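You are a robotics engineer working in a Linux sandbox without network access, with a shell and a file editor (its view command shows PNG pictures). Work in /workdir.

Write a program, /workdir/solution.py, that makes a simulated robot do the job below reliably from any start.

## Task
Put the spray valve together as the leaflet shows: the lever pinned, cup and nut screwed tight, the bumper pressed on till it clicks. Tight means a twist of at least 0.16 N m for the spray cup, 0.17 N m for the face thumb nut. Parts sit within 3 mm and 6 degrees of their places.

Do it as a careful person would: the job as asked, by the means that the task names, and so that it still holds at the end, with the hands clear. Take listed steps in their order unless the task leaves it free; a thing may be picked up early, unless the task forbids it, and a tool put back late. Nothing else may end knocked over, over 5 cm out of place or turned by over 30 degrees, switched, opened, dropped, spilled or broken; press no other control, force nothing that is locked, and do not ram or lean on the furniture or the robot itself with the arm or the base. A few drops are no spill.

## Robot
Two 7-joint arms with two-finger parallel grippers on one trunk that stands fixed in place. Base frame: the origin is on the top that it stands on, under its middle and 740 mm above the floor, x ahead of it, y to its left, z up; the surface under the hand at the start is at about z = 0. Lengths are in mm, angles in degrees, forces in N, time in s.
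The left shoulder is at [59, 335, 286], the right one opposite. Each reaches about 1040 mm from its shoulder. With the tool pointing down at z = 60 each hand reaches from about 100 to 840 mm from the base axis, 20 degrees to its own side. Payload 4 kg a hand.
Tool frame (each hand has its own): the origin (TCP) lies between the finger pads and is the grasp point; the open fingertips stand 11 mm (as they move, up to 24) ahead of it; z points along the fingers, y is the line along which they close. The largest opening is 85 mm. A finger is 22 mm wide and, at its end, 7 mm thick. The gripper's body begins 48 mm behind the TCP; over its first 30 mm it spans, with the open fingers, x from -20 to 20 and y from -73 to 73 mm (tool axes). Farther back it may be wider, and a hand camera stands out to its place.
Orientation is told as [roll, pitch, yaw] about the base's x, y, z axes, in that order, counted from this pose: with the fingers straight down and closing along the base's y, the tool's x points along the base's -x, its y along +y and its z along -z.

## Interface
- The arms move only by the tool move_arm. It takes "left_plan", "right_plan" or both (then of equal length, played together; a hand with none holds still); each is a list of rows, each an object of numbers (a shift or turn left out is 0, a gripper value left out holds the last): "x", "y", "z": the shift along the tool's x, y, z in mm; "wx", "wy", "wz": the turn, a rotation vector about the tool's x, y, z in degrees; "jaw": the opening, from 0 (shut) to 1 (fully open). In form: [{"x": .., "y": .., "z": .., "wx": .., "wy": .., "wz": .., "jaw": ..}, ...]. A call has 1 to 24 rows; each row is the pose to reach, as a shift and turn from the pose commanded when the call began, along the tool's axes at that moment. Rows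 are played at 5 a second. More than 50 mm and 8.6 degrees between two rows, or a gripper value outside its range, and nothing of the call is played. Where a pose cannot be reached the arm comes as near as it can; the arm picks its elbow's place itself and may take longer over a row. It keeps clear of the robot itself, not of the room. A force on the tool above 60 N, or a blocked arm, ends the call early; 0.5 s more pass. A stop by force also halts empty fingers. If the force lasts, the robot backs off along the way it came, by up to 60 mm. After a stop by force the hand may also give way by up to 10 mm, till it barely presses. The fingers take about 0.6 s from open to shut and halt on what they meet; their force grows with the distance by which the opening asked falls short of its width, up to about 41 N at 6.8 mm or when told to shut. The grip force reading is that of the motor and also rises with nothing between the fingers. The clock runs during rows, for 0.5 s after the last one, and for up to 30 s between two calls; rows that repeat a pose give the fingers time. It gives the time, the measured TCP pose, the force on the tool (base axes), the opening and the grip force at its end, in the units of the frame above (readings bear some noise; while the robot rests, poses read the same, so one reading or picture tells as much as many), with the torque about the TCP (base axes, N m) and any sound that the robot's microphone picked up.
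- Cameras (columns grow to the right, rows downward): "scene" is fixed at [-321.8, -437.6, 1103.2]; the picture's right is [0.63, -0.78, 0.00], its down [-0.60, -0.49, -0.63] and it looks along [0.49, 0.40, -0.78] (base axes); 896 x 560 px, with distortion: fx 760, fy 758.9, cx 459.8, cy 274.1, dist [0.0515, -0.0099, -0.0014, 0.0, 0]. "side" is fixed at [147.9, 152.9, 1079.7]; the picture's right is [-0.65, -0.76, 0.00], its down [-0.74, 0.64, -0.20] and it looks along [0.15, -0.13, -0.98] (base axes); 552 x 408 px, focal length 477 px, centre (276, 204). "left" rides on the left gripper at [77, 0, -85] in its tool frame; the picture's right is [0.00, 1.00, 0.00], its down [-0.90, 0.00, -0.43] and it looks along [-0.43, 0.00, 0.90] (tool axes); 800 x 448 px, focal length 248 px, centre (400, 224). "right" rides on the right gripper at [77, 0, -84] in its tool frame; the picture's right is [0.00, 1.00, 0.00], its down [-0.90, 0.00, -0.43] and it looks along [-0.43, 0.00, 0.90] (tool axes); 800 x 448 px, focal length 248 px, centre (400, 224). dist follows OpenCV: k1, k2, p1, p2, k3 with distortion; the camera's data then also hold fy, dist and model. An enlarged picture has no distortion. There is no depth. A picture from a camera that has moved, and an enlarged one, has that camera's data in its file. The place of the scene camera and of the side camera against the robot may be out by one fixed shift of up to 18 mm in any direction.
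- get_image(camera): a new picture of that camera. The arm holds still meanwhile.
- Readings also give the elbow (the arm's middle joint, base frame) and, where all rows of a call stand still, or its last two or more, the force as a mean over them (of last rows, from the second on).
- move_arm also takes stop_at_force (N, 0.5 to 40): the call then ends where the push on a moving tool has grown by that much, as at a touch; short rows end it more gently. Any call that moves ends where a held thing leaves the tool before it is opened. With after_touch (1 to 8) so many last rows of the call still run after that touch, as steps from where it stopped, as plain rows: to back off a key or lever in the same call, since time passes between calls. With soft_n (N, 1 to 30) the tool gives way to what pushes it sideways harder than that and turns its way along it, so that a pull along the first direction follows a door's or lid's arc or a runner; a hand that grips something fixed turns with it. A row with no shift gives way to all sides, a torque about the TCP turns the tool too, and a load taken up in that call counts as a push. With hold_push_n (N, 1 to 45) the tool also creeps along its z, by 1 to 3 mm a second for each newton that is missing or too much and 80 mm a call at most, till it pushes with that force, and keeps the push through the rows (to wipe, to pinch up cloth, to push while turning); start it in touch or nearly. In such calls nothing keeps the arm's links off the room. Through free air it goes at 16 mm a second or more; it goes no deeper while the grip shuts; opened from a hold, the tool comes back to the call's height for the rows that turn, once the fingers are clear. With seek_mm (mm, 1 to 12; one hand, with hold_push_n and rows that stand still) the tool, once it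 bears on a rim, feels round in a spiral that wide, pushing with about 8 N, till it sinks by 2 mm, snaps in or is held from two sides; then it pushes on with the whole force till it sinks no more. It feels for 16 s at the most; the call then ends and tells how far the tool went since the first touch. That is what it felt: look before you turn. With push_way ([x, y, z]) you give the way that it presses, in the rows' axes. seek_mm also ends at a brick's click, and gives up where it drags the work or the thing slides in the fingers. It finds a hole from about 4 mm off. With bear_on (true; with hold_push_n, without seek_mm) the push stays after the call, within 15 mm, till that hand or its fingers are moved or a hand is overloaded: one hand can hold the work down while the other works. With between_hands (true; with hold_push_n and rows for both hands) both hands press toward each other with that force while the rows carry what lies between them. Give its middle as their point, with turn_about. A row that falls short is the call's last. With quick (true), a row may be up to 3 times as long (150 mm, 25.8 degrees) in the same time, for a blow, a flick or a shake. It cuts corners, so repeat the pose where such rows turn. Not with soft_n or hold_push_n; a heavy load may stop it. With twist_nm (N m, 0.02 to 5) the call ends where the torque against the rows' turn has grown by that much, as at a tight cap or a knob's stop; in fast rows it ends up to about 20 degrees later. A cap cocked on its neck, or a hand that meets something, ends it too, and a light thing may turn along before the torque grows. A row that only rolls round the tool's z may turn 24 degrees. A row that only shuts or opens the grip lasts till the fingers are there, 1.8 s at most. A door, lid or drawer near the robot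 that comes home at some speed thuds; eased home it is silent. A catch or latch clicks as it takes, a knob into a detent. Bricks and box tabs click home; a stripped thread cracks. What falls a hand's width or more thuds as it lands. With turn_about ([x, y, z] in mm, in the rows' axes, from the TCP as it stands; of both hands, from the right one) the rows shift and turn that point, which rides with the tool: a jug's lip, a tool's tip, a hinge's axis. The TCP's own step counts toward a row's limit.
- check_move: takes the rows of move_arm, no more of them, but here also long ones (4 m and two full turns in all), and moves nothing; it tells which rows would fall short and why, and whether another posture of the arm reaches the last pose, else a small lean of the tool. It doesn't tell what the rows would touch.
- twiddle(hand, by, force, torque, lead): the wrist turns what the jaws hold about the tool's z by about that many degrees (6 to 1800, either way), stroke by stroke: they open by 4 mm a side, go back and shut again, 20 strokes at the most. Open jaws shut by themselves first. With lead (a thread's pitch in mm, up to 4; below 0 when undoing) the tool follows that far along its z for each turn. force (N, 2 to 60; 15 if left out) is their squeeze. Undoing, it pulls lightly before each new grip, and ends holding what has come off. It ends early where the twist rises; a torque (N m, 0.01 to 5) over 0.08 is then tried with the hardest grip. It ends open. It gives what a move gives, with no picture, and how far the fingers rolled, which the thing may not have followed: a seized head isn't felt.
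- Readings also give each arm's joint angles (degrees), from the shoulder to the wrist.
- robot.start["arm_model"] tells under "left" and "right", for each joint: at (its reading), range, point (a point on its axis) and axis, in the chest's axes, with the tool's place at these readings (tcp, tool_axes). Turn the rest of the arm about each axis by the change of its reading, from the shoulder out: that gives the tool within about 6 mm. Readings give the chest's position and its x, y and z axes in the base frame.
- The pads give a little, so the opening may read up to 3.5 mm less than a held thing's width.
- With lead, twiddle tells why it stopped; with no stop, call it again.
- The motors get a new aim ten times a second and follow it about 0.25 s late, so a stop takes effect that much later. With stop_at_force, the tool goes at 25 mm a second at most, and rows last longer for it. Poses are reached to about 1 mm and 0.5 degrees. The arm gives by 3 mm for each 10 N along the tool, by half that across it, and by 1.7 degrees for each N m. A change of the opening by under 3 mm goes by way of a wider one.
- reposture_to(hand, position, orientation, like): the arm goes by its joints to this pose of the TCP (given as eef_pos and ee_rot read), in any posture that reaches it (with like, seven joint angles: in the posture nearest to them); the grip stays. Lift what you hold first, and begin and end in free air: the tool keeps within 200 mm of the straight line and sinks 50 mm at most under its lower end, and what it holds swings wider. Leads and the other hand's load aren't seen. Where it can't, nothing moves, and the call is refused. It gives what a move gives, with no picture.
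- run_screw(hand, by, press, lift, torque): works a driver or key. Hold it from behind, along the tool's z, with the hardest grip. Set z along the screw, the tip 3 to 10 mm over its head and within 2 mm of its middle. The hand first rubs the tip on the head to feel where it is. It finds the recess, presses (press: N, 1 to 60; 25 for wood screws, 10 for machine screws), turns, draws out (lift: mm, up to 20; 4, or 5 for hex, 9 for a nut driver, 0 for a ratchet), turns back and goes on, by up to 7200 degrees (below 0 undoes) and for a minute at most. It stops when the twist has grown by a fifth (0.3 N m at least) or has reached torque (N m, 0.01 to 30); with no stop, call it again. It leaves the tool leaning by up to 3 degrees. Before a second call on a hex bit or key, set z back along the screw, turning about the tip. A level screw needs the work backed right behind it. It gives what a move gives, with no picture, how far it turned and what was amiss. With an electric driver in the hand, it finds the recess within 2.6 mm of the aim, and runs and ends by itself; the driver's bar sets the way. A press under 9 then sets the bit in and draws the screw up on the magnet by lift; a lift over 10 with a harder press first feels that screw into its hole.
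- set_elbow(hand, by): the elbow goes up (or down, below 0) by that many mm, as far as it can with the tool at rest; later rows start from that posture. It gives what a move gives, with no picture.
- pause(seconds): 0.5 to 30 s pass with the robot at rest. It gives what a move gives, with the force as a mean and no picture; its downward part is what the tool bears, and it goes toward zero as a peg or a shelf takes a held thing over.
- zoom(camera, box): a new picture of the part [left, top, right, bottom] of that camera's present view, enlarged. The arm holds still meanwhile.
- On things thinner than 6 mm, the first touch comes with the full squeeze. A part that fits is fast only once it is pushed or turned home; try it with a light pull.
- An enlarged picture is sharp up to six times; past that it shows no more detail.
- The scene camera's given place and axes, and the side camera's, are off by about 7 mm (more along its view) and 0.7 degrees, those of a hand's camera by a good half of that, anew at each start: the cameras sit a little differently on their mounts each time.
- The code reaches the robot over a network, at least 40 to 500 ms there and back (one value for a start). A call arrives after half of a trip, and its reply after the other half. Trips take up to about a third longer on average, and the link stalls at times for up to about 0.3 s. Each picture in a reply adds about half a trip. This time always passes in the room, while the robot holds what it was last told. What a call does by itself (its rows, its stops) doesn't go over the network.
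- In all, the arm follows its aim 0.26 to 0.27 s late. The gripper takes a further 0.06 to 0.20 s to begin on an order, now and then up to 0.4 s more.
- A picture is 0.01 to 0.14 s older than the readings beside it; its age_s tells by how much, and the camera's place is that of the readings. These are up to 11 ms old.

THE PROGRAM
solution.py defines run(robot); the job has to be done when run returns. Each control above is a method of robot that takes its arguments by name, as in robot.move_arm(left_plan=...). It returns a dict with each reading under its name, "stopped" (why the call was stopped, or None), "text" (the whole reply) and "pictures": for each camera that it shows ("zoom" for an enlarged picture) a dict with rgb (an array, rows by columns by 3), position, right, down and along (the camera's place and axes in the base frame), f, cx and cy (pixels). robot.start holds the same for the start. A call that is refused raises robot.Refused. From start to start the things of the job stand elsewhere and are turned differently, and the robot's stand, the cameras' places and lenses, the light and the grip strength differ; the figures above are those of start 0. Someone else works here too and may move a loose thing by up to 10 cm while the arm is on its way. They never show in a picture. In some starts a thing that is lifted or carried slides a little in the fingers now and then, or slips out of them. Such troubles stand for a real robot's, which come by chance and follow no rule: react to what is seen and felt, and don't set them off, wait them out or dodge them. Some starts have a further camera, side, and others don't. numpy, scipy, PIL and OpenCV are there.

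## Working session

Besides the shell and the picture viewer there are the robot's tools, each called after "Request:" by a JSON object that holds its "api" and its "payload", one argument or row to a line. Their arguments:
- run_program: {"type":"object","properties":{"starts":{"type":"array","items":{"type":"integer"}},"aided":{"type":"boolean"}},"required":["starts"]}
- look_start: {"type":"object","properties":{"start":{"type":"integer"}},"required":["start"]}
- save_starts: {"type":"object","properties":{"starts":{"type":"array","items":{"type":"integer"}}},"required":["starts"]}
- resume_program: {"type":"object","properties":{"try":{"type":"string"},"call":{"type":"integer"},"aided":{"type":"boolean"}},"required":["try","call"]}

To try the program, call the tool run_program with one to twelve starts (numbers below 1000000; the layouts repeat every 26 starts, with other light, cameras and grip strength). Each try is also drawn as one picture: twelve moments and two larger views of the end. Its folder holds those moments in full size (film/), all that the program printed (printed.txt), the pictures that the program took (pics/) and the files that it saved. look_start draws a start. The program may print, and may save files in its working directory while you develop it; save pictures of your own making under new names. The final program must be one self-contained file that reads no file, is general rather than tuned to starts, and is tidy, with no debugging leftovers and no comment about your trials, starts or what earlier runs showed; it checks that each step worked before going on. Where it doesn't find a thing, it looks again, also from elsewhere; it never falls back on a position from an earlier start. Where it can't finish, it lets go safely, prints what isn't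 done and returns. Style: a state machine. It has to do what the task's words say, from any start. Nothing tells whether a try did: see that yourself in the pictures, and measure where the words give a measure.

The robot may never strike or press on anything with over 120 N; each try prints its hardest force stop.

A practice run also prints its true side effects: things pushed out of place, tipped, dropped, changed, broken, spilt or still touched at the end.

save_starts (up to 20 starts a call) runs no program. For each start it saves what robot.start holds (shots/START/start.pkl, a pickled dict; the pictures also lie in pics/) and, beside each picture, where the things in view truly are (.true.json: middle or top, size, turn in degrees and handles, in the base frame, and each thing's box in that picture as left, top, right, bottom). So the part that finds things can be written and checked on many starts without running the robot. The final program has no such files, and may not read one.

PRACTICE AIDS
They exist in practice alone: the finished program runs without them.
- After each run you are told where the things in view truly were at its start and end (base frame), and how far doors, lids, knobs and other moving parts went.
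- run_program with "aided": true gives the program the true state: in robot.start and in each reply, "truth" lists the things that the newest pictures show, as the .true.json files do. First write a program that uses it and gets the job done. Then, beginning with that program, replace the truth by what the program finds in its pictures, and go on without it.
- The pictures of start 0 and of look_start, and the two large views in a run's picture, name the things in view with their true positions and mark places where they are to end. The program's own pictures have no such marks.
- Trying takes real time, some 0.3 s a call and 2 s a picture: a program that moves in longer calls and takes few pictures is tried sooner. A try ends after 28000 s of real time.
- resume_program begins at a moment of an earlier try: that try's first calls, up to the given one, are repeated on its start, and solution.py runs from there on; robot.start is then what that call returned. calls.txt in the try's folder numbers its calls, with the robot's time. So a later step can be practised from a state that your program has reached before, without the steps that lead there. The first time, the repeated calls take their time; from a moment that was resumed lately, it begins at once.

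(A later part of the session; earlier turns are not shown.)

```bash
cd /workdir; wc -l src/*.py; cat src/m_*.py; cat src/n_*.py
```

```text
   127 src/a_geometry.py
    79 src/b_kinematics.py
    92 src/c_camera.py
   119 src/d_room.py
   384 src/e_hand.py
   155 src/f_shapes.py
   175 src/g_fitting.py
   103 src/h_parts.py
   205 src/i_finding.py
   158 src/j_grips.py
   245 src/k_bench.py
   183 src/l_fetching.py
    72 src/m_places.py
   562 src/n_job.py
  2659 total


# ------------------------------------------------------- places on the body

def lever_pose(gap, angle):
    """The lever with its eye a gap before the hinge, swung out from hanging by an angle."""
    return shift(*HINGE + gap * X) @ turn(Y, -angle) @ pose(np.stack([Z, -X, -Y], 1), 0.0) @ inverse(LEVER_EYE)


# For the parts that go on from above: the height of their foot as they meet the valve, once they are in, and at home.
HEIGHTS = {STRAINER: (SPIGOT_TOP, 176.5, 156.0), RESTRICTOR: (SPIGOT_TOP, 177.5, 170.0), CUP: (SPIGOT_TOP, 175.0, 168.0),
           GASKET: (195.5, 194.5, 186.6), FACE: (213.7, 195.0, 192.5), NUT: (213.7, 211.8, 203.8), BUMPER: (195.5, 193.0, 184.0)}
HOMES = {RING: shift(z=21.5), CARTRIDGE: shift(22.0, 0.0, BORE[2]) @ turn(Z, 180.0), LEVER: lever_pose(0.0, 0.0),
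         PIN: shift(*HINGE - 6.3 * Y) @ turn(Z, 90.0), **{part: shift(z=heights[2]) for part, heights in HEIGHTS.items()}}
PITCHES = {CUP: 1.35, NUT: 1.1}
TWISTS = (0.25, 0.25, 0.25, 0.25, 0.25, 0.2, 0.2)
FIRST_TURN = 90.0
LEVER_SWING = 60.0

# The ring snakes down past the hinge and the valve's bore: its centre, the bearing of its grip and its two tilts.
RING_WAY = [shift(x, y, z) @ turn(Z, grip - 90.0) @ turn(X, -roll) @ turn(Y, pitch) for x, y, z, grip, roll, pitch in (
    (14.5, 0, 215, 105, 0, 0), (14.5, 0, 160, 105, 0, 0), (13.5, 1, 146, 107, 2, 2), (5, 6, 134, 114, 8, 2),
    (6, 4, 107, 113, 19, 2), (5, 7, 90, 119, 15, 5), (-3, 8, 80, 145, 8, 7), (-4, 4, 42, 145, 6, 10), (0, 0, 32, 145, 3, 10))]
# For the parts that go in sideways: how the shut fingers stand at their back end, and how far behind it they wait.
PUSHERS = {CARTRIDGE: (reaching(pointing(0.0, 35.0), [11.0, 0.0, tip_reach(0.0)], CARTRIDGE.low * X), 34.0),
           PIN: (reaching(pointing(0.0), [11.0, 0.0, tip_reach(0.0)], PIN.low * X - 5.5 * Z), 18.0)}


def pushing(part, body, gap):
    return body @ HOMES[part] @ shift(x=-gap) @ PUSHERS[part][0]


def least_gap(grip):
    """How far from home a cartridge that is held so has to be let go, lest the fingers meet the hinge's ears."""
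    gaps = np.arange(3.0, 12.6, 0.5)
    return next((gap for gap in gaps if abs(carry(inverse(HOMES[CARTRIDGE] @ shift(x=-gap) @ grip), HINGE)[0]) > 19.3), gaps[-1])


def hanging_way(body, tool):
    """The tool's poses while it lets the pinned lever down."""
    hinge, pads = body @ shift(*HINGE), shift(z=16.0)
    return [about(hinge, turn(Y, (LEVER_SWING - 8.0) * share)) @ tool @ about(pads, turn(Y, -25.0 * min(1.0, 1.5 * share)))
            for share in np.linspace(0.0, 1.0, 14)[1:]]


def fitting_ways(part, body, grip):
    """The ways by which a part that is held so can be put onto the body."""
    home = body @ HOMES[part]
    if part is RING:
        return [[body @ (T if grip[1, 3] > 0 else mirrored(T)) @ grip for T in RING_WAY]]
    if part is CARTRIDGE:
        return [[home @ shift(x=-48.0) @ grip, home @ shift(x=-7.0) @ grip, pushing(part, body, 0.0)]]
    if part is PIN:
        return [[home @ shift(-38.0, 0.0, 38.0) @ grip, home @ shift(x=-9.0) @ grip]]
    if part is LEVER:
        tools = [body @ lever_pose(gap, LEVER_SWING) @ grip for gap in (40.0, 0.0)]
        return [tools + hanging_way(body, tools[1])[6::6]]
    turns = (0.0, FIRST_TURN / 2, FIRST_TURN) if part in PITCHES and grip[2, 2] < -0.95 else (0.0,)
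    return [[body @ shift(z=HEIGHTS[part][0] + lift) @ turn(Z, yaw - by) @ grip for lift, by in ((45, 0), *((0, by) for by in turns))]
            for yaw in range(0, 360, 30)]


def dragging_ways(start, goal):
    """The body's ways over the table, with their penalties; it tips least when drawn along its own y."""
    step = (goal - start)[:3, 3]
    for yaw in (bearing(start[:3, 0]), bearing(step) + 90.0, bearing(step) - 90.0):
        stops = [start, placed(turn(Z, yaw), start[:3, 3]), placed(turn(Z, yaw), goal[:3, 3]), goal]
        way = [T for A, B in zip(stops, stops[1:]) if max(apart(A, B)) > 0.5 for T in blend(A, B, 7.0, 6.0)]
        yield len(way) + 40.0 * bool(way) + 1.5 * abs(step @ heading(yaw)), way


PLATE = box_skin([-75.0, -60.0, 1.0], [75.0, 60.0, 18.0], 12.0)


# ----------------------------------------------------------------- the job

# The parts in the leaflet's order: the state that puts each on, and the one that finishes and checks it.
STEPS = {RING: ("thread_ring", "centre_ring"), CARTRIDGE: ("insert_cartridge", "push_home"), PIN: ("pin_lever", "push_home"),
         LEVER: ("pin_lever", "hang_lever"), STRAINER: ("drop_in", "check_seat"), RESTRICTOR: ("drop_in", "check_seat"),
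         CUP: ("start_thread", "tighten"), GASKET: ("drop_in", "check_seat"), FACE: ("drop_in", "check_seat"),
         NUT: ("start_thread", "tighten"), BUMPER: ("press_on", "check_seat")}
TRIES = 8


class Job:
    """A state machine: each state is a method that gives the name of the next."""

    def __init__(self, robot):
        self.link, self.room = Link(robot), Room()
        self.hands = [Hand(self.link, self.room, side) for side in ("left", "right")]
        self.hands[0].other, self.hands[1].other = self.hands[::-1]
        self.bench = Bench(self.room, self.hands)
        self.fetcher = Fetcher(self.bench)
        # The ring lies loose and the later steps may jolt it, so it is checked once more at the end.
        self.todo, self.troubles = [BODY, *STEPS, RING], collections.Counter()
        self.worker, self.holder = self.hands[0], None
        self.brought, self.supposed = set(), set()

    @property
    def part(self):
        return self.todo[0] if self.todo else None

    def run(self, state="calibrate"):
        while state != "end":
            try:
                state = self.enter(state)
            except (Trouble, self.link.robot.Refused) as trouble:
                print("In %s: %s" % (state, trouble))
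                self.troubles[self.part] += 1
                if self.troubles[self.part] >= TRIES + 3:
                    state = "end"
                elif self.troubles[self.part] >= TRIES or state == "finish":
                    state = "finish"
                else:
                    state = "choose" if isinstance(trouble, Misfit) else "recover"
        undone = ", ".join(part.name for part in STEPS if part in self.todo)
        print("Not done: " + undone if undone else "The spray valve is put together.")

    def enter(self, state):
        return getattr(self, state)()

    def choose(self):
        if self.part is None:
            return "finish"
        return "stand_body" if self.part is BODY else STEPS[self.part][self.part in self.bench.fitted]

    def next_part(self):
        self.todo.pop(0)
        return "choose"

    # -- getting ready

    def calibrate(self):
        """Find how the hands' cameras sit, by the look of their own fingers."""
        self.room.things["unknown"] = [block(np.eye(4), [200, -900, 0], [900, 900, 270])]
        for hand in self.hands:
            best = 0.0
            for rise in (60.0, 60.0, 0.0):
                correction, support = mount_error(hand.zoom([215, 240, 585, 447]))
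                if support > best:
                    best, hand.correction = support, correction
                if best > 0.8:
                    break
                hand.line(raised(hand.goal, rise) @ turn(Z, 20.0))
        return "survey"

    def survey(self):
        """Find all things anew; a part that was fetched and is nowhere clearly seen may be in its place, which its check will tell."""
        bench, part = self.bench, self.part
        merits = bench.survey((BODY, *LOOSE) if part is BODY else (BODY, part, LEVER if part is PIN else BODY))
        if BODY not in bench.places:
            raise Trouble("the valve body has not been found")
        if self.room.things.pop("unknown", None):
            for thing, T in bench.places.items():
                bench.note_cradle(thing, T)
        if RING in bench.places and norm((bench.places[RING] - bench.body)[:2, 3]) < 30.0:
            bench.note_fitted(RING, HOMES[RING])
        elif part in self.brought and merits.get(part, 1.0) < (0.24 if part not in self.supposed else DOUBTFUL):
            self.supposed.add(part)
            bench.note_fitted(part, HOMES[part])
        if part is not BODY and PIN not in bench.fitted:
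            self.todo.insert(0, BODY)
        return "choose"

    def way_to_stand(self):
        """The body's way to a pose on the bare table at which the hands can do all their work."""
        body, loose = self.bench.body, [part.name for part in LOOSE]
        fixed = self.room.solids(("table", BODY.name, *loose))
        spots = [body[:2, 3], *itertools.product(range(220, 441, 20), range(-200, 261, 20))]
        stands = [body] + [shift(*spot) @ turn(Z, yaw) for spot in spots for yaw in (0, -20, 20)]

        def rooms(poses):
            plates = np.array([carry(T, PLATE) for T in poses])
            return clearance(plates, fixed), np.array([clearance(plates, self.room.things.get(name, []), 45.0) for name in loose])

        room, gaps = rooms(stands)
        penalties = np.array([0.2 * norm(T[:2, 3] - [330.0, 60.0]) + abs(bearing(T[:3, 0])) for T in stands])
        penalties += 2.0 * (45.0 - np.maximum(gaps, 8.0)).sum(0)
        order = np.argsort(penalties + 200.0 * (gaps < 8.0).sum(0) + [0.15 * apart(T, body)[0] for T in stands])
        left, right = self.hands
        needs = ((LEVER, LEVER_GRIPS[0], right), (PIN, PIN_GRIPS[0][1], left),
                 (CARTRIDGE, CARTRIDGE_GRIPS[0][1], left), (RING, ring_grip(45.0), left))
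        choices = []
        for k in [k for k in (0, 1, 2, 3, *order) if room[k] >= 8.0]:
            cost = penalties[k]
            for part, grip, hand in needs:
                if cost < np.inf:
                    cost += self.fetcher.best_way(hand, part, fitting_ways(part, stands[k], grip))[0]
            for penalty, way in dragging_ways(body, stands[k]) if cost < np.inf else ():
                room_along, gaps_along = rooms([body, *way])
                if room_along.min() >= min(4.0, room[0] - 1.0):
                    choices.append((cost + penalty + 200.0 * np.sum(gaps_along.min(1) < 8.0) * bool(way), way))
            if len(choices) >= 50:
                break
        if not choices:
            raise Trouble("there is no place to work on the valve body")
        return min(choices, key=lambda row: row[0])[1]

    def clear_way(self, way):
        plates = np.array([carry(T, PLATE) for T in way])
        with self.room.with_also("stand", [block(T, [-100, -85, 0], [100, 85, 18]) for T in way[::-3]]):
            for part in [part for part in LOOSE if part in self.bench.places]:
                if clearance(plates, self.room.things[part.name]).min() < 8.0:
                    self.fetcher.set_aside(part, self.hands)

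    def drag_body(self, way):
        """The body is too heavy to carry, so the hand bears only most of its weight."""
        def dragging(hand, grip):
            return self.fetcher.best_way(hand, BODY, [[T @ grip for T in way[::-3][::-1]]])

        hand = self.worker = self.fetcher.take(BODY, dragging, self.hands)
        pull = dict(hold_push_n=min(20.0, 0.8 * hand.read("grasp_force")), push_way=[0.0, 0.0, -1.0])
        tools = [T @ inverse(hand.held) for T in way]
        hand.play([hand.goal] * 3 + [raised(T, (hand.goal - T)[2, 3]) for T in tools], **pull)
        place = hand.pose @ hand.held
        hand.way_out = [placed(hand.goal, [*hand.goal[:2, 3], hand.way_out[0][2, 3]])]
        hand.release(WIDTHS[BODY] + 25.0)
        self.bench.note(BODY, shift(*place[:2, 3]) @ turn(Z, bearing(place[:3, 0])))
        hand.withdraw()
        self.bench.sight_loose(BODY, hand.look_twice(carry(self.bench.body, BODY.skin), hand.goal, hand.aside(hand.goal)))

    def stand_body(self):
        """Stand the body where both hands get at it, its hinge away from the robot."""
        for _ in range(9):
            way = self.way_to_stand()
            if not way:
                return self.next_part()
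            self.empty_hands()
            self.clear_way(way)
            self.drag_body(way[:16])
        raise Trouble("the valve body does not come to its stand")

    # -- what the steps share

    def bring(self, part, hands=None):
        """Fetch a part; the hand that holds it, and its way onto the body."""
        hand = self.worker = self.fetcher.fetch(part, hands or self.hands)
        self.brought.add(part)
        return hand, self.way(hand)

    def way(self, hand):
        """The way onto the body for what a hand holds; if there is a choice, its camera stays out of the other hand's sight."""
        ways = fitting_ways(hand.part, self.bench.body, inverse(hand.held))
        for choice in ([way for way in ways if way[0][1, 0] * hand.linkage.out > 0.4], ways):
            way = self.fetcher.best_way(hand, hand.part, choice)[1]
            if way is not None:
                return way
        raise Trouble("the %s has come to lie badly in the fingers" % hand.part.name)

    def valve_top(self):
        if CUP in self.bench.fitted:
            return carry(self.bench.body @ HOMES[CUP], CUP.skin)
        return carry(self.bench.body, HEAD.skin[HEAD.skin[:, 2] > 112.0])

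    def over_valve(self, hand, height, turns):
        """The tool upright over the valve, its fingertips at a height, turned from how it is now by one of some angles."""
        hand.other.make_way()
        tips = self.bench.body[:3, 3] + height * Z
        tools = [reaching(pointing(bearing(hand.pose[:3, 0]) + by), tip(self.part), tips) for by in turns]
        way = self.fetcher.best_way(hand, self.part, [[tool] for tool in tools])[1]
        if way is None:
            raise Trouble("the %s hand cannot get over the valve" % hand.side)
        return way[0]

    def measure(self, hand):
        """Look at the valve and at the part in the fingers, with both cameras if that can be."""
        load = carry(hand.pose, hand.load)
        lookers = [hand] + [hand.other] * hand.other.watch(load, self.bench.scenery(hand.part))
        self.bench.sight_valve([looker.look(self.valve_top()) for looker in lookers])
        self.bench.sight_held(hand, [looker.look(load) for looker in lookers])
        hand.other.make_way()

    def offset(self, part, T):
        """Where a part at T is, seen from its home on the body."""
        return (inverse(self.bench.body @ HOMES[part]) @ T)[:3, 3]

    def let_go(self, hand, gap):
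        part = hand.part
        hand.release(WIDTHS[part] + gap)
        self.bench.note_fitted(part, HOMES[part])

    def sight_fitted(self, part, views, spans, start=np.eye(4), pivot=None):
        """The pose of a part on the body; if it is not seen there, it has to be looked for anew."""
< truncated lines 300-337 >
... there."""
        bench = self.bench
        for _ in range(3):
            hand.way_out = [hand.goal @ shift(z=-25.0), hand.goal @ retreat]
            view = hand.look(carry(bench.body, FOOT.skin))
            ring = Sighting(RING, hand.pose @ hand.held, [view], [8, 8, 0, 0, 0, 0], scenery=bench.scenery(RING))
            error = self.ring_error(view, ring.pose)
            print("NOTE held", error)
            if ring.merit < SURE or norm(error) < 0.7:
                break
            hand.held = inverse(hand.pose) @ ring.pose
            hand.slide(error, 3.0, stop_at_force=4.0)
        self.let_go(hand, 5.5)
        hand.withdraw()

    def centre_ring(self):
        """See that the ring lies evenly round the body's post, and slide it there if it does not."""
        bench, hand, errors = self.bench, self.worker, []
        bench.note(BODY, raised(bench.body, -bench.body[2, 3]))
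        for turns in (range(0, 360, 30), (-150, 180, 150)):
            hand.travel(self.over_valve(hand, 250.0, turns))
            view = hand.look(carry(bench.body, FOOT.skin))
            errors.append(self.ring_error(view, self.sight_fitted(RING, [view], [20, 20, 0, 0, 0, 0])))
        print("NOTE ring", *errors)
        error = np.mean(errors, axis=0)
        if norm(error) < 2.0:
            return self.next_part()
        bench.note_loose(RING, shift(*-error) @ bench.body @ HOMES[RING])
        with self.room.with_also("post", [solid for part, T in bench.assembly() for solid in part.solids(shift(*-error) @ T)]):
            hand = self.worker = self.fetcher.take(RING, None, self.hands, moving_grips)
        hand.slide(Z)
        self.settle_ring(hand, shift(z=-70.0))
        raise Misfit("the ring lay %.1f mm off" % norm(error))

    # -- the cartridge, the lever and its pin

    def slide_in(self, hand, outside, inside):
        """Put the held part into its hole, from one distance to its home to another."""
        part, home = hand.part, self.bench.body @ HOMES[hand.part]

        def at(gap):
            return home @ shift(x=-gap) @ inverse(hand.held)

        hand.way_out = [at(outside + 4.0), *hand.way_out]
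        hand.approach(at(outside), 6.0, 3.0)
        hand.trim(at(outside), home[:3, 0], 0.3)
        asides = [home[:3, 1:3] @ (radius * heading(angle)[:2]) for radius in (1.0, 2.0) for angle in range(0, 360, 60)]
        if not hand.feed(home[:3, 0], outside - inside, min(4.0, 14.0 - inside), asides):
            raise Trouble("the %s does not go into its hole" % part.name)

    def back_off(self, hand):
        """Let go of a part that is in its hole, and go behind it."""
        part = hand.part
        hand.way_out = [pushing(part, self.bench.body, PUSHERS[part][1])]
        self.let_go(hand, 9.0)
        hand.slide(-30.0 * (self.bench.body @ HOMES[part])[:3, 0], 10.0)
        hand.withdraw()

    def insert_cartridge(self):
        hand, way = self.bring(CARTRIDGE)
        hand.other.make_way()
        hand.travel(way[0])
        self.measure(hand)
        hand.way_out = way[:1]
        self.slide_in(hand, 25.0, least_gap(inverse(hand.held)))
        self.back_off(hand)
        return "push_home"

    def offer_lever(self, hand):
        """Bring the lever's eye between the hinge's ears."""
        bench = self.bench

        def at(gap):
            return bench.body @ lever_pose(gap, LEVER_SWING) @ inverse(hand.held)

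        hand.way_out = [hand.goal]
        hand.approach(at(21.0))
        hinge = carry(bench.body, [HINGE, HINGE + 21.0 * X])
        bench.sight_valve([looker.look(self.valve_top()) for looker in self.hands])
        bench.sight_held(hand, [looker.look(hinge, 22.0) for looker in self.hands])
        hand.line(at(19.0), 5.0)
        hand.trim(at(19.0), bench.body[:3, 0])
        if not hand.feed(-bench.body[:3, 0], 19.0, 2.0, [aside * bench.body[:3, 1] for aside in (1.0, -1.0, 2.0, -2.0, 3.0, -3.0)]):
            raise Trouble("the lever does not go between the hinge's ears")
        hand.trim(at(0.0), bench.body[:3, 1], 0.25)

    def pin_lever(self):
        bench = self.bench
        if LEVER not in (*bench.places, *dict(bench.in_hand())):
            raise Trouble("the lever has not been found")
        holder = next((hand for hand in self.hands if hand.part is LEVER), None) or self.hands[int(bench.places[LEVER][2, 2] > 0)]
        self.bring(LEVER, [holder])
        setter, _ = self.bring(PIN, [holder.other])
        setter.make_way()
        for hand in (holder, setter):
            hand.travel(self.way(hand)[0])
        setter.way_out = [setter.goal, raised(setter.goal, 70.0)]
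        self.offer_lever(holder)
        setter.approach(bench.body @ HOMES[PIN] @ shift(x=-38.0) @ inverse(setter.held), 10.0, 4.0)
        bench.sight_held(setter, [hand.look(carry(setter.pose, setter.load)) for hand in self.hands])
        self.slide_in(setter, 33.0, 10.0)
        holder.part, self.holder = None, holder
        holder.way_out = [holder.goal @ shift(z=-60.0)]
        bench.note_fitted(LEVER, lever_pose(0.0, LEVER_SWING))
        self.back_off(setter)
        return "push_home"

    def push_home(self):
        """Push the cartridge or the pin in with the shut fingers."""
        hand, part, bench = self.worker, self.part, self.bench
        waiting = pushing(part, bench.body, PUSHERS[part][1])
        if self.holder is None:
            hand.other.make_way()
        hand.travel(waiting, 0.0)
        for pushes in range(4):
            hand.way_out = [waiting, raised(waiting, 80.0)]
            bench.sight_valve([hand.look(self.valve_top())])
            home = bench.body @ HOMES[part]
            view = hand.look(carry(home, part.skin), 14.0)
            gap = -self.offset(part, self.sight_fitted(part, [view], [7, 0.7, 0.7, 0, 0, 1], shift(x=-5.0)))[0]
            if pushes and gap < 2.0:
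                hand.withdraw()
                return self.next_part()
            hand.approach(pushing(part, bench.body, gap + 3.0), 6.0)
            hand.line(pushing(part, bench.body, -3.0), 1.0, stop_at_force=3.0 + pushes)
            hand.press(home[:3, 0], 5.0 + pushes)
            hand.line(waiting, 10.0)
        raise Trouble("the %s does not go home" % part.name)

    def hang_lever(self):
        """Let the pinned lever down gently, and see that it hangs from the hinge."""
        hand, body = self.holder or self.worker, self.bench.body
        lever = carry(body @ HOMES[LEVER], LEVER.skin)
        hand.other.make_way()
        if self.holder:
            hand.set_fingers(WIDTHS[LEVER] + 5.0)
            hand.play(hanging_way(body, hand.goal))
            hand.way_out, self.holder = [hand.goal @ shift(z=-70.0)], None
            hand.set_fingers(WIDTHS[LEVER] + 14.0)
            hand.withdraw()
        else:
            hand.watch(lever, self.bench.scenery(LEVER))
        self.bench.note_fitted(LEVER, HOMES[LEVER])
        self.sight_fitted(LEVER, [hand.look(lever)], [1.5, 1.5, 1.5, 0, 0, 8], pivot=carry(body, HINGE))
        return self.next_part()

    # -- the parts that go on from above

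    def lower_on(self):
        """Fetch the part and lower it onto the valve as far as it goes by itself."""
        part, (mouth, entered, seat) = self.part, HEIGHTS[self.part]
        hand, way = self.bring(part)
        hand.other.make_way()
        yaw = placed(way[0] @ hand.held, 0.0)
        hand.travel(shift(*-30.0 * way[0][:2, 0]) @ way[0])
        self.measure(hand)
        if apart(yaw @ inverse(hand.held), way[0])[1] > 25.0:
            raise Misfit("the %s lies in the fingers at another angle" % part.name)

        def at(height):
            return placed(yaw, self.bench.body[:3, 3] + height * Z) @ inverse(hand.held)

        hand.way_out = [at(max(mouth, 214.0 * (CUP in self.bench.fitted)) + 45.0)]
        hand.line(at(mouth + 35.0), 15.0)
        hand.approach(at(mouth + 3.5), 6.0, 3.0)
        hand.trim(at(mouth + 3.5), Z, 0.3)
        hand.slide((seat - mouth - 5.0) * Z, 1.5, stop_at_force=3.0)
        # The gasket is held too shallowly to feel for the bore with it; it is let go where it touches.
        for seeks in range(4):
            if part is GASKET or (hand.pose @ hand.held)[2, 3] < entered:
                return hand
            if seeks < 3:
                hand.press(-Z, 6.0, seek_mm=3.0)
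        raise Trouble("the %s does not go into its place" % part.name)

    def drop_in(self):
        hand = self.lower_on()
        self.let_go(hand, 9.0)
        hand.withdraw()
        return "check_seat"

    def clicked(self):
        return [sound for sound in self.link.sounds if sound in ("snap", "click", "pop")][-1:] in (["snap"], ["click"])

    def press_on(self):
        self.link.sounds.clear()
        hand = self.lower_on()
        for force in (8.0, 14.0, 20.0, 28.0):
            if not self.clicked():
                hand.slide(-14.0 * Z, 1.0, stop_at_force=force)
        self.let_go(hand, 14.0)
        hand.withdraw()
        return "check_seat"

    def start_thread(self):
        """Give the part a first turn onto its thread under a light push, before letting go of it."""
        hand = self.lower_on()
        upright = hand.pose[2, 2] < -0.95
        if upright:
            axis, start = shift(*(hand.pose @ hand.held)[:3, 3]), raised(hand.goal, -1.5)
            hand.play([about(axis, turn(Z, -by)) @ start for by in np.linspace(0.0, FIRST_TURN, 13)], twist_nm=0.15)
        hand.way_out = [raised(hand.goal, 55.0)]
        self.let_go(hand, 14.0)
        if not upright:
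            hand.withdraw()
        return "tighten"

    def look_down(self, hand, opening=None):
        """Pictures of the valve's top from two sides, which set the valve's place right; the hand ends upright over it."""
        part, (mouth, _, seat) = self.part, HEIGHTS[self.part]
        above = self.over_valve(hand, max(seat + part.high[2], mouth) + 40.0, range(0, 360, 30))
        points = np.vstack([carry(self.bench.body @ HOMES[part], part.skin), self.valve_top()[self.valve_top()[:, 2] > 160.0]])
        views = hand.look_twice(points, hand.aside(above), above, opening)
        self.bench.sight_valve(views)
        return views

    def tighten(self):
        hand, part = self.worker, self.part
        if not hand.way_out:
            self.sight_fitted(part, self.look_down(hand, WIDTHS[part] + 14.0), [1, 1, 4, 0, 0, 0], shift(z=3.0))
            hand.way_out = [hand.goal]
        tips = [*self.bench.body[:2, 3], HEIGHTS[part][2] + TIP_HEIGHTS[part][0] + 3.0]
        for twist in TWISTS:
            tool = reaching(pointing(bearing(hand.pose[:3, 0])), tip(part), tips)
            hand.approach(tool, 6.0)
            hand.trim(tool, within=0.4)
            reply = hand.work("twiddle", by=1440, lead=PITCHES[part], torque=twist)
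            hand.way_out = [raised(hand.goal, 55.0)]
            hand.set_fingers(WIDTHS[part] + 14.0)
            if "torque asked" in (reply["stopped"] or ""):
                hand.withdraw()
                return "check_seat"
            if "on nothing" in (reply["stopped"] or ""):
                break
        raise Trouble("the %s does not get tight" % part.name)

    def sight_on_top(self, part, views):
        """The pose of a part that was put on from above: in its place, or else astray on the valve's top."""
        (mouth, _, seat), home, scenery = HEIGHTS[part], self.bench.body @ HOMES[part], self.bench.scenery(part)
        best = Sighting(part, raised(home, 1.0), views, [1, 1, 4, 0, 0, 0], scenery=scenery)
        if shows_paint(part, "brass", best.pose, views, scenery) if part is STRAINER else best.merit > 0.4 and best.pose[2, 3] < seat + 2.5:
            return best.pose
        for place in [0.5 * (mouth - seat) * Z, *(6.0 * heading(way) + (mouth - seat) * Z for way in range(0, 360, 60))]:
            astray = Sighting(part, shift(*place) @ home, views, [4, 4, 3, 12, 12, 0], scenery=scenery)
            best = astray if astray.merit > 1.15 * best.merit else best
        if best.merit < DOUBTFUL or part is STRAINER and best.pose[2, 3] < seat + 10.0:
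            self.bench.note_loose(part)
            raise Trouble("the %s is not seen on the valve" % part.name)
        return best.pose

    def check_seat(self):
        """See that the part sits in its place; one that does not is taken off and put on anew."""
        part = self.part
        seen = self.sight_on_top(part, self.look_down(self.worker))
        aside, rise = norm(self.offset(part, seen)[:2]), seen[2, 3] - HEIGHTS[part][2]
        print("NOTE %s %.1f %.1f" % (part.name.split()[-1][:4], aside, rise))
        if aside < 2.5 and rise < (6.0 if part in (STRAINER, RESTRICTOR) else 2.5) and (part is not BUMPER or self.clicked()):
            return self.next_part()
        if part is GASKET and self.troubles[part] % 4 < 3:
            self.nudge(self.worker, seen)
        elif part not in PITCHES:
            self.bench.note_loose(part, seen)
        raise Misfit("the %s does not sit in its place" % part.name)

    def nudge(self, hand, seen):
        """Push a gasket that has stayed on the cup's rim into the bore, by shutting the fingers round the valve's axis."""
        rim, offset = self.bench.body[:3, 3] + HEIGHTS[GASKET][0] * Z, (seen - self.bench.body)[:3, 3] * [1, 1, 0]
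        along = bearing(offset - 20.0 * seen[:3, 2]) - bearing(hand.pose[:3, 0])
        above = self.over_valve(hand, rim[2] + 30.0, (along + 90.0, along - 90.0))
        openings = np.arange(37.0, 55.0 + 2.0 * norm(offset), 4.0)[::-1]
        tools = [reaching(above, tip_reach(opening) * Z, rim + 2.0 * Z) for opening in openings]
        hand.travel(above, openings[0])
        hand.way_out = [above]
        hand.approach(tools[0], 6.0, 3.0)
        hand.trim(tools[0])
        for tool, opening in zip(tools[1:], openings[1:]):
            hand.line(tool, opening=opening)
        hand.set_fingers(openings[0])
        hand.withdraw()

    # -- ending, and starting anew

    def empty_hands(self):
        for hand in self.hands:
            if hand.part:
                self.fetcher.put_down(hand, self.fetcher.setting(hand.part, self.hands))

    def clear_hands(self):
        if self.holder:
            self.holder.release(WIDTHS[LEVER] + 14.0)
            self.holder = None
            self.bench.note_fitted(LEVER, HOMES[LEVER])
        for hand in (self.worker, self.worker.other):
            if hand.part in (BODY, None) and hand.read("grasp_force") > 5.0:
                hand.release(hand.opening + 14.0)
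            hand.withdraw()
        for hand in (self.worker, self.worker.other):
            hand.make_way()

    def recover(self):
        self.bench.fallen.add(self.part)
        self.clear_hands()
        return "survey"

    def finish(self):
        """Set down what the hands may still hold, and take them clear of the work."""
        self.clear_hands()
        self.empty_hands()
        self.clear_hands()
        return "end"


def run(robot):
    Job(robot).run()
```

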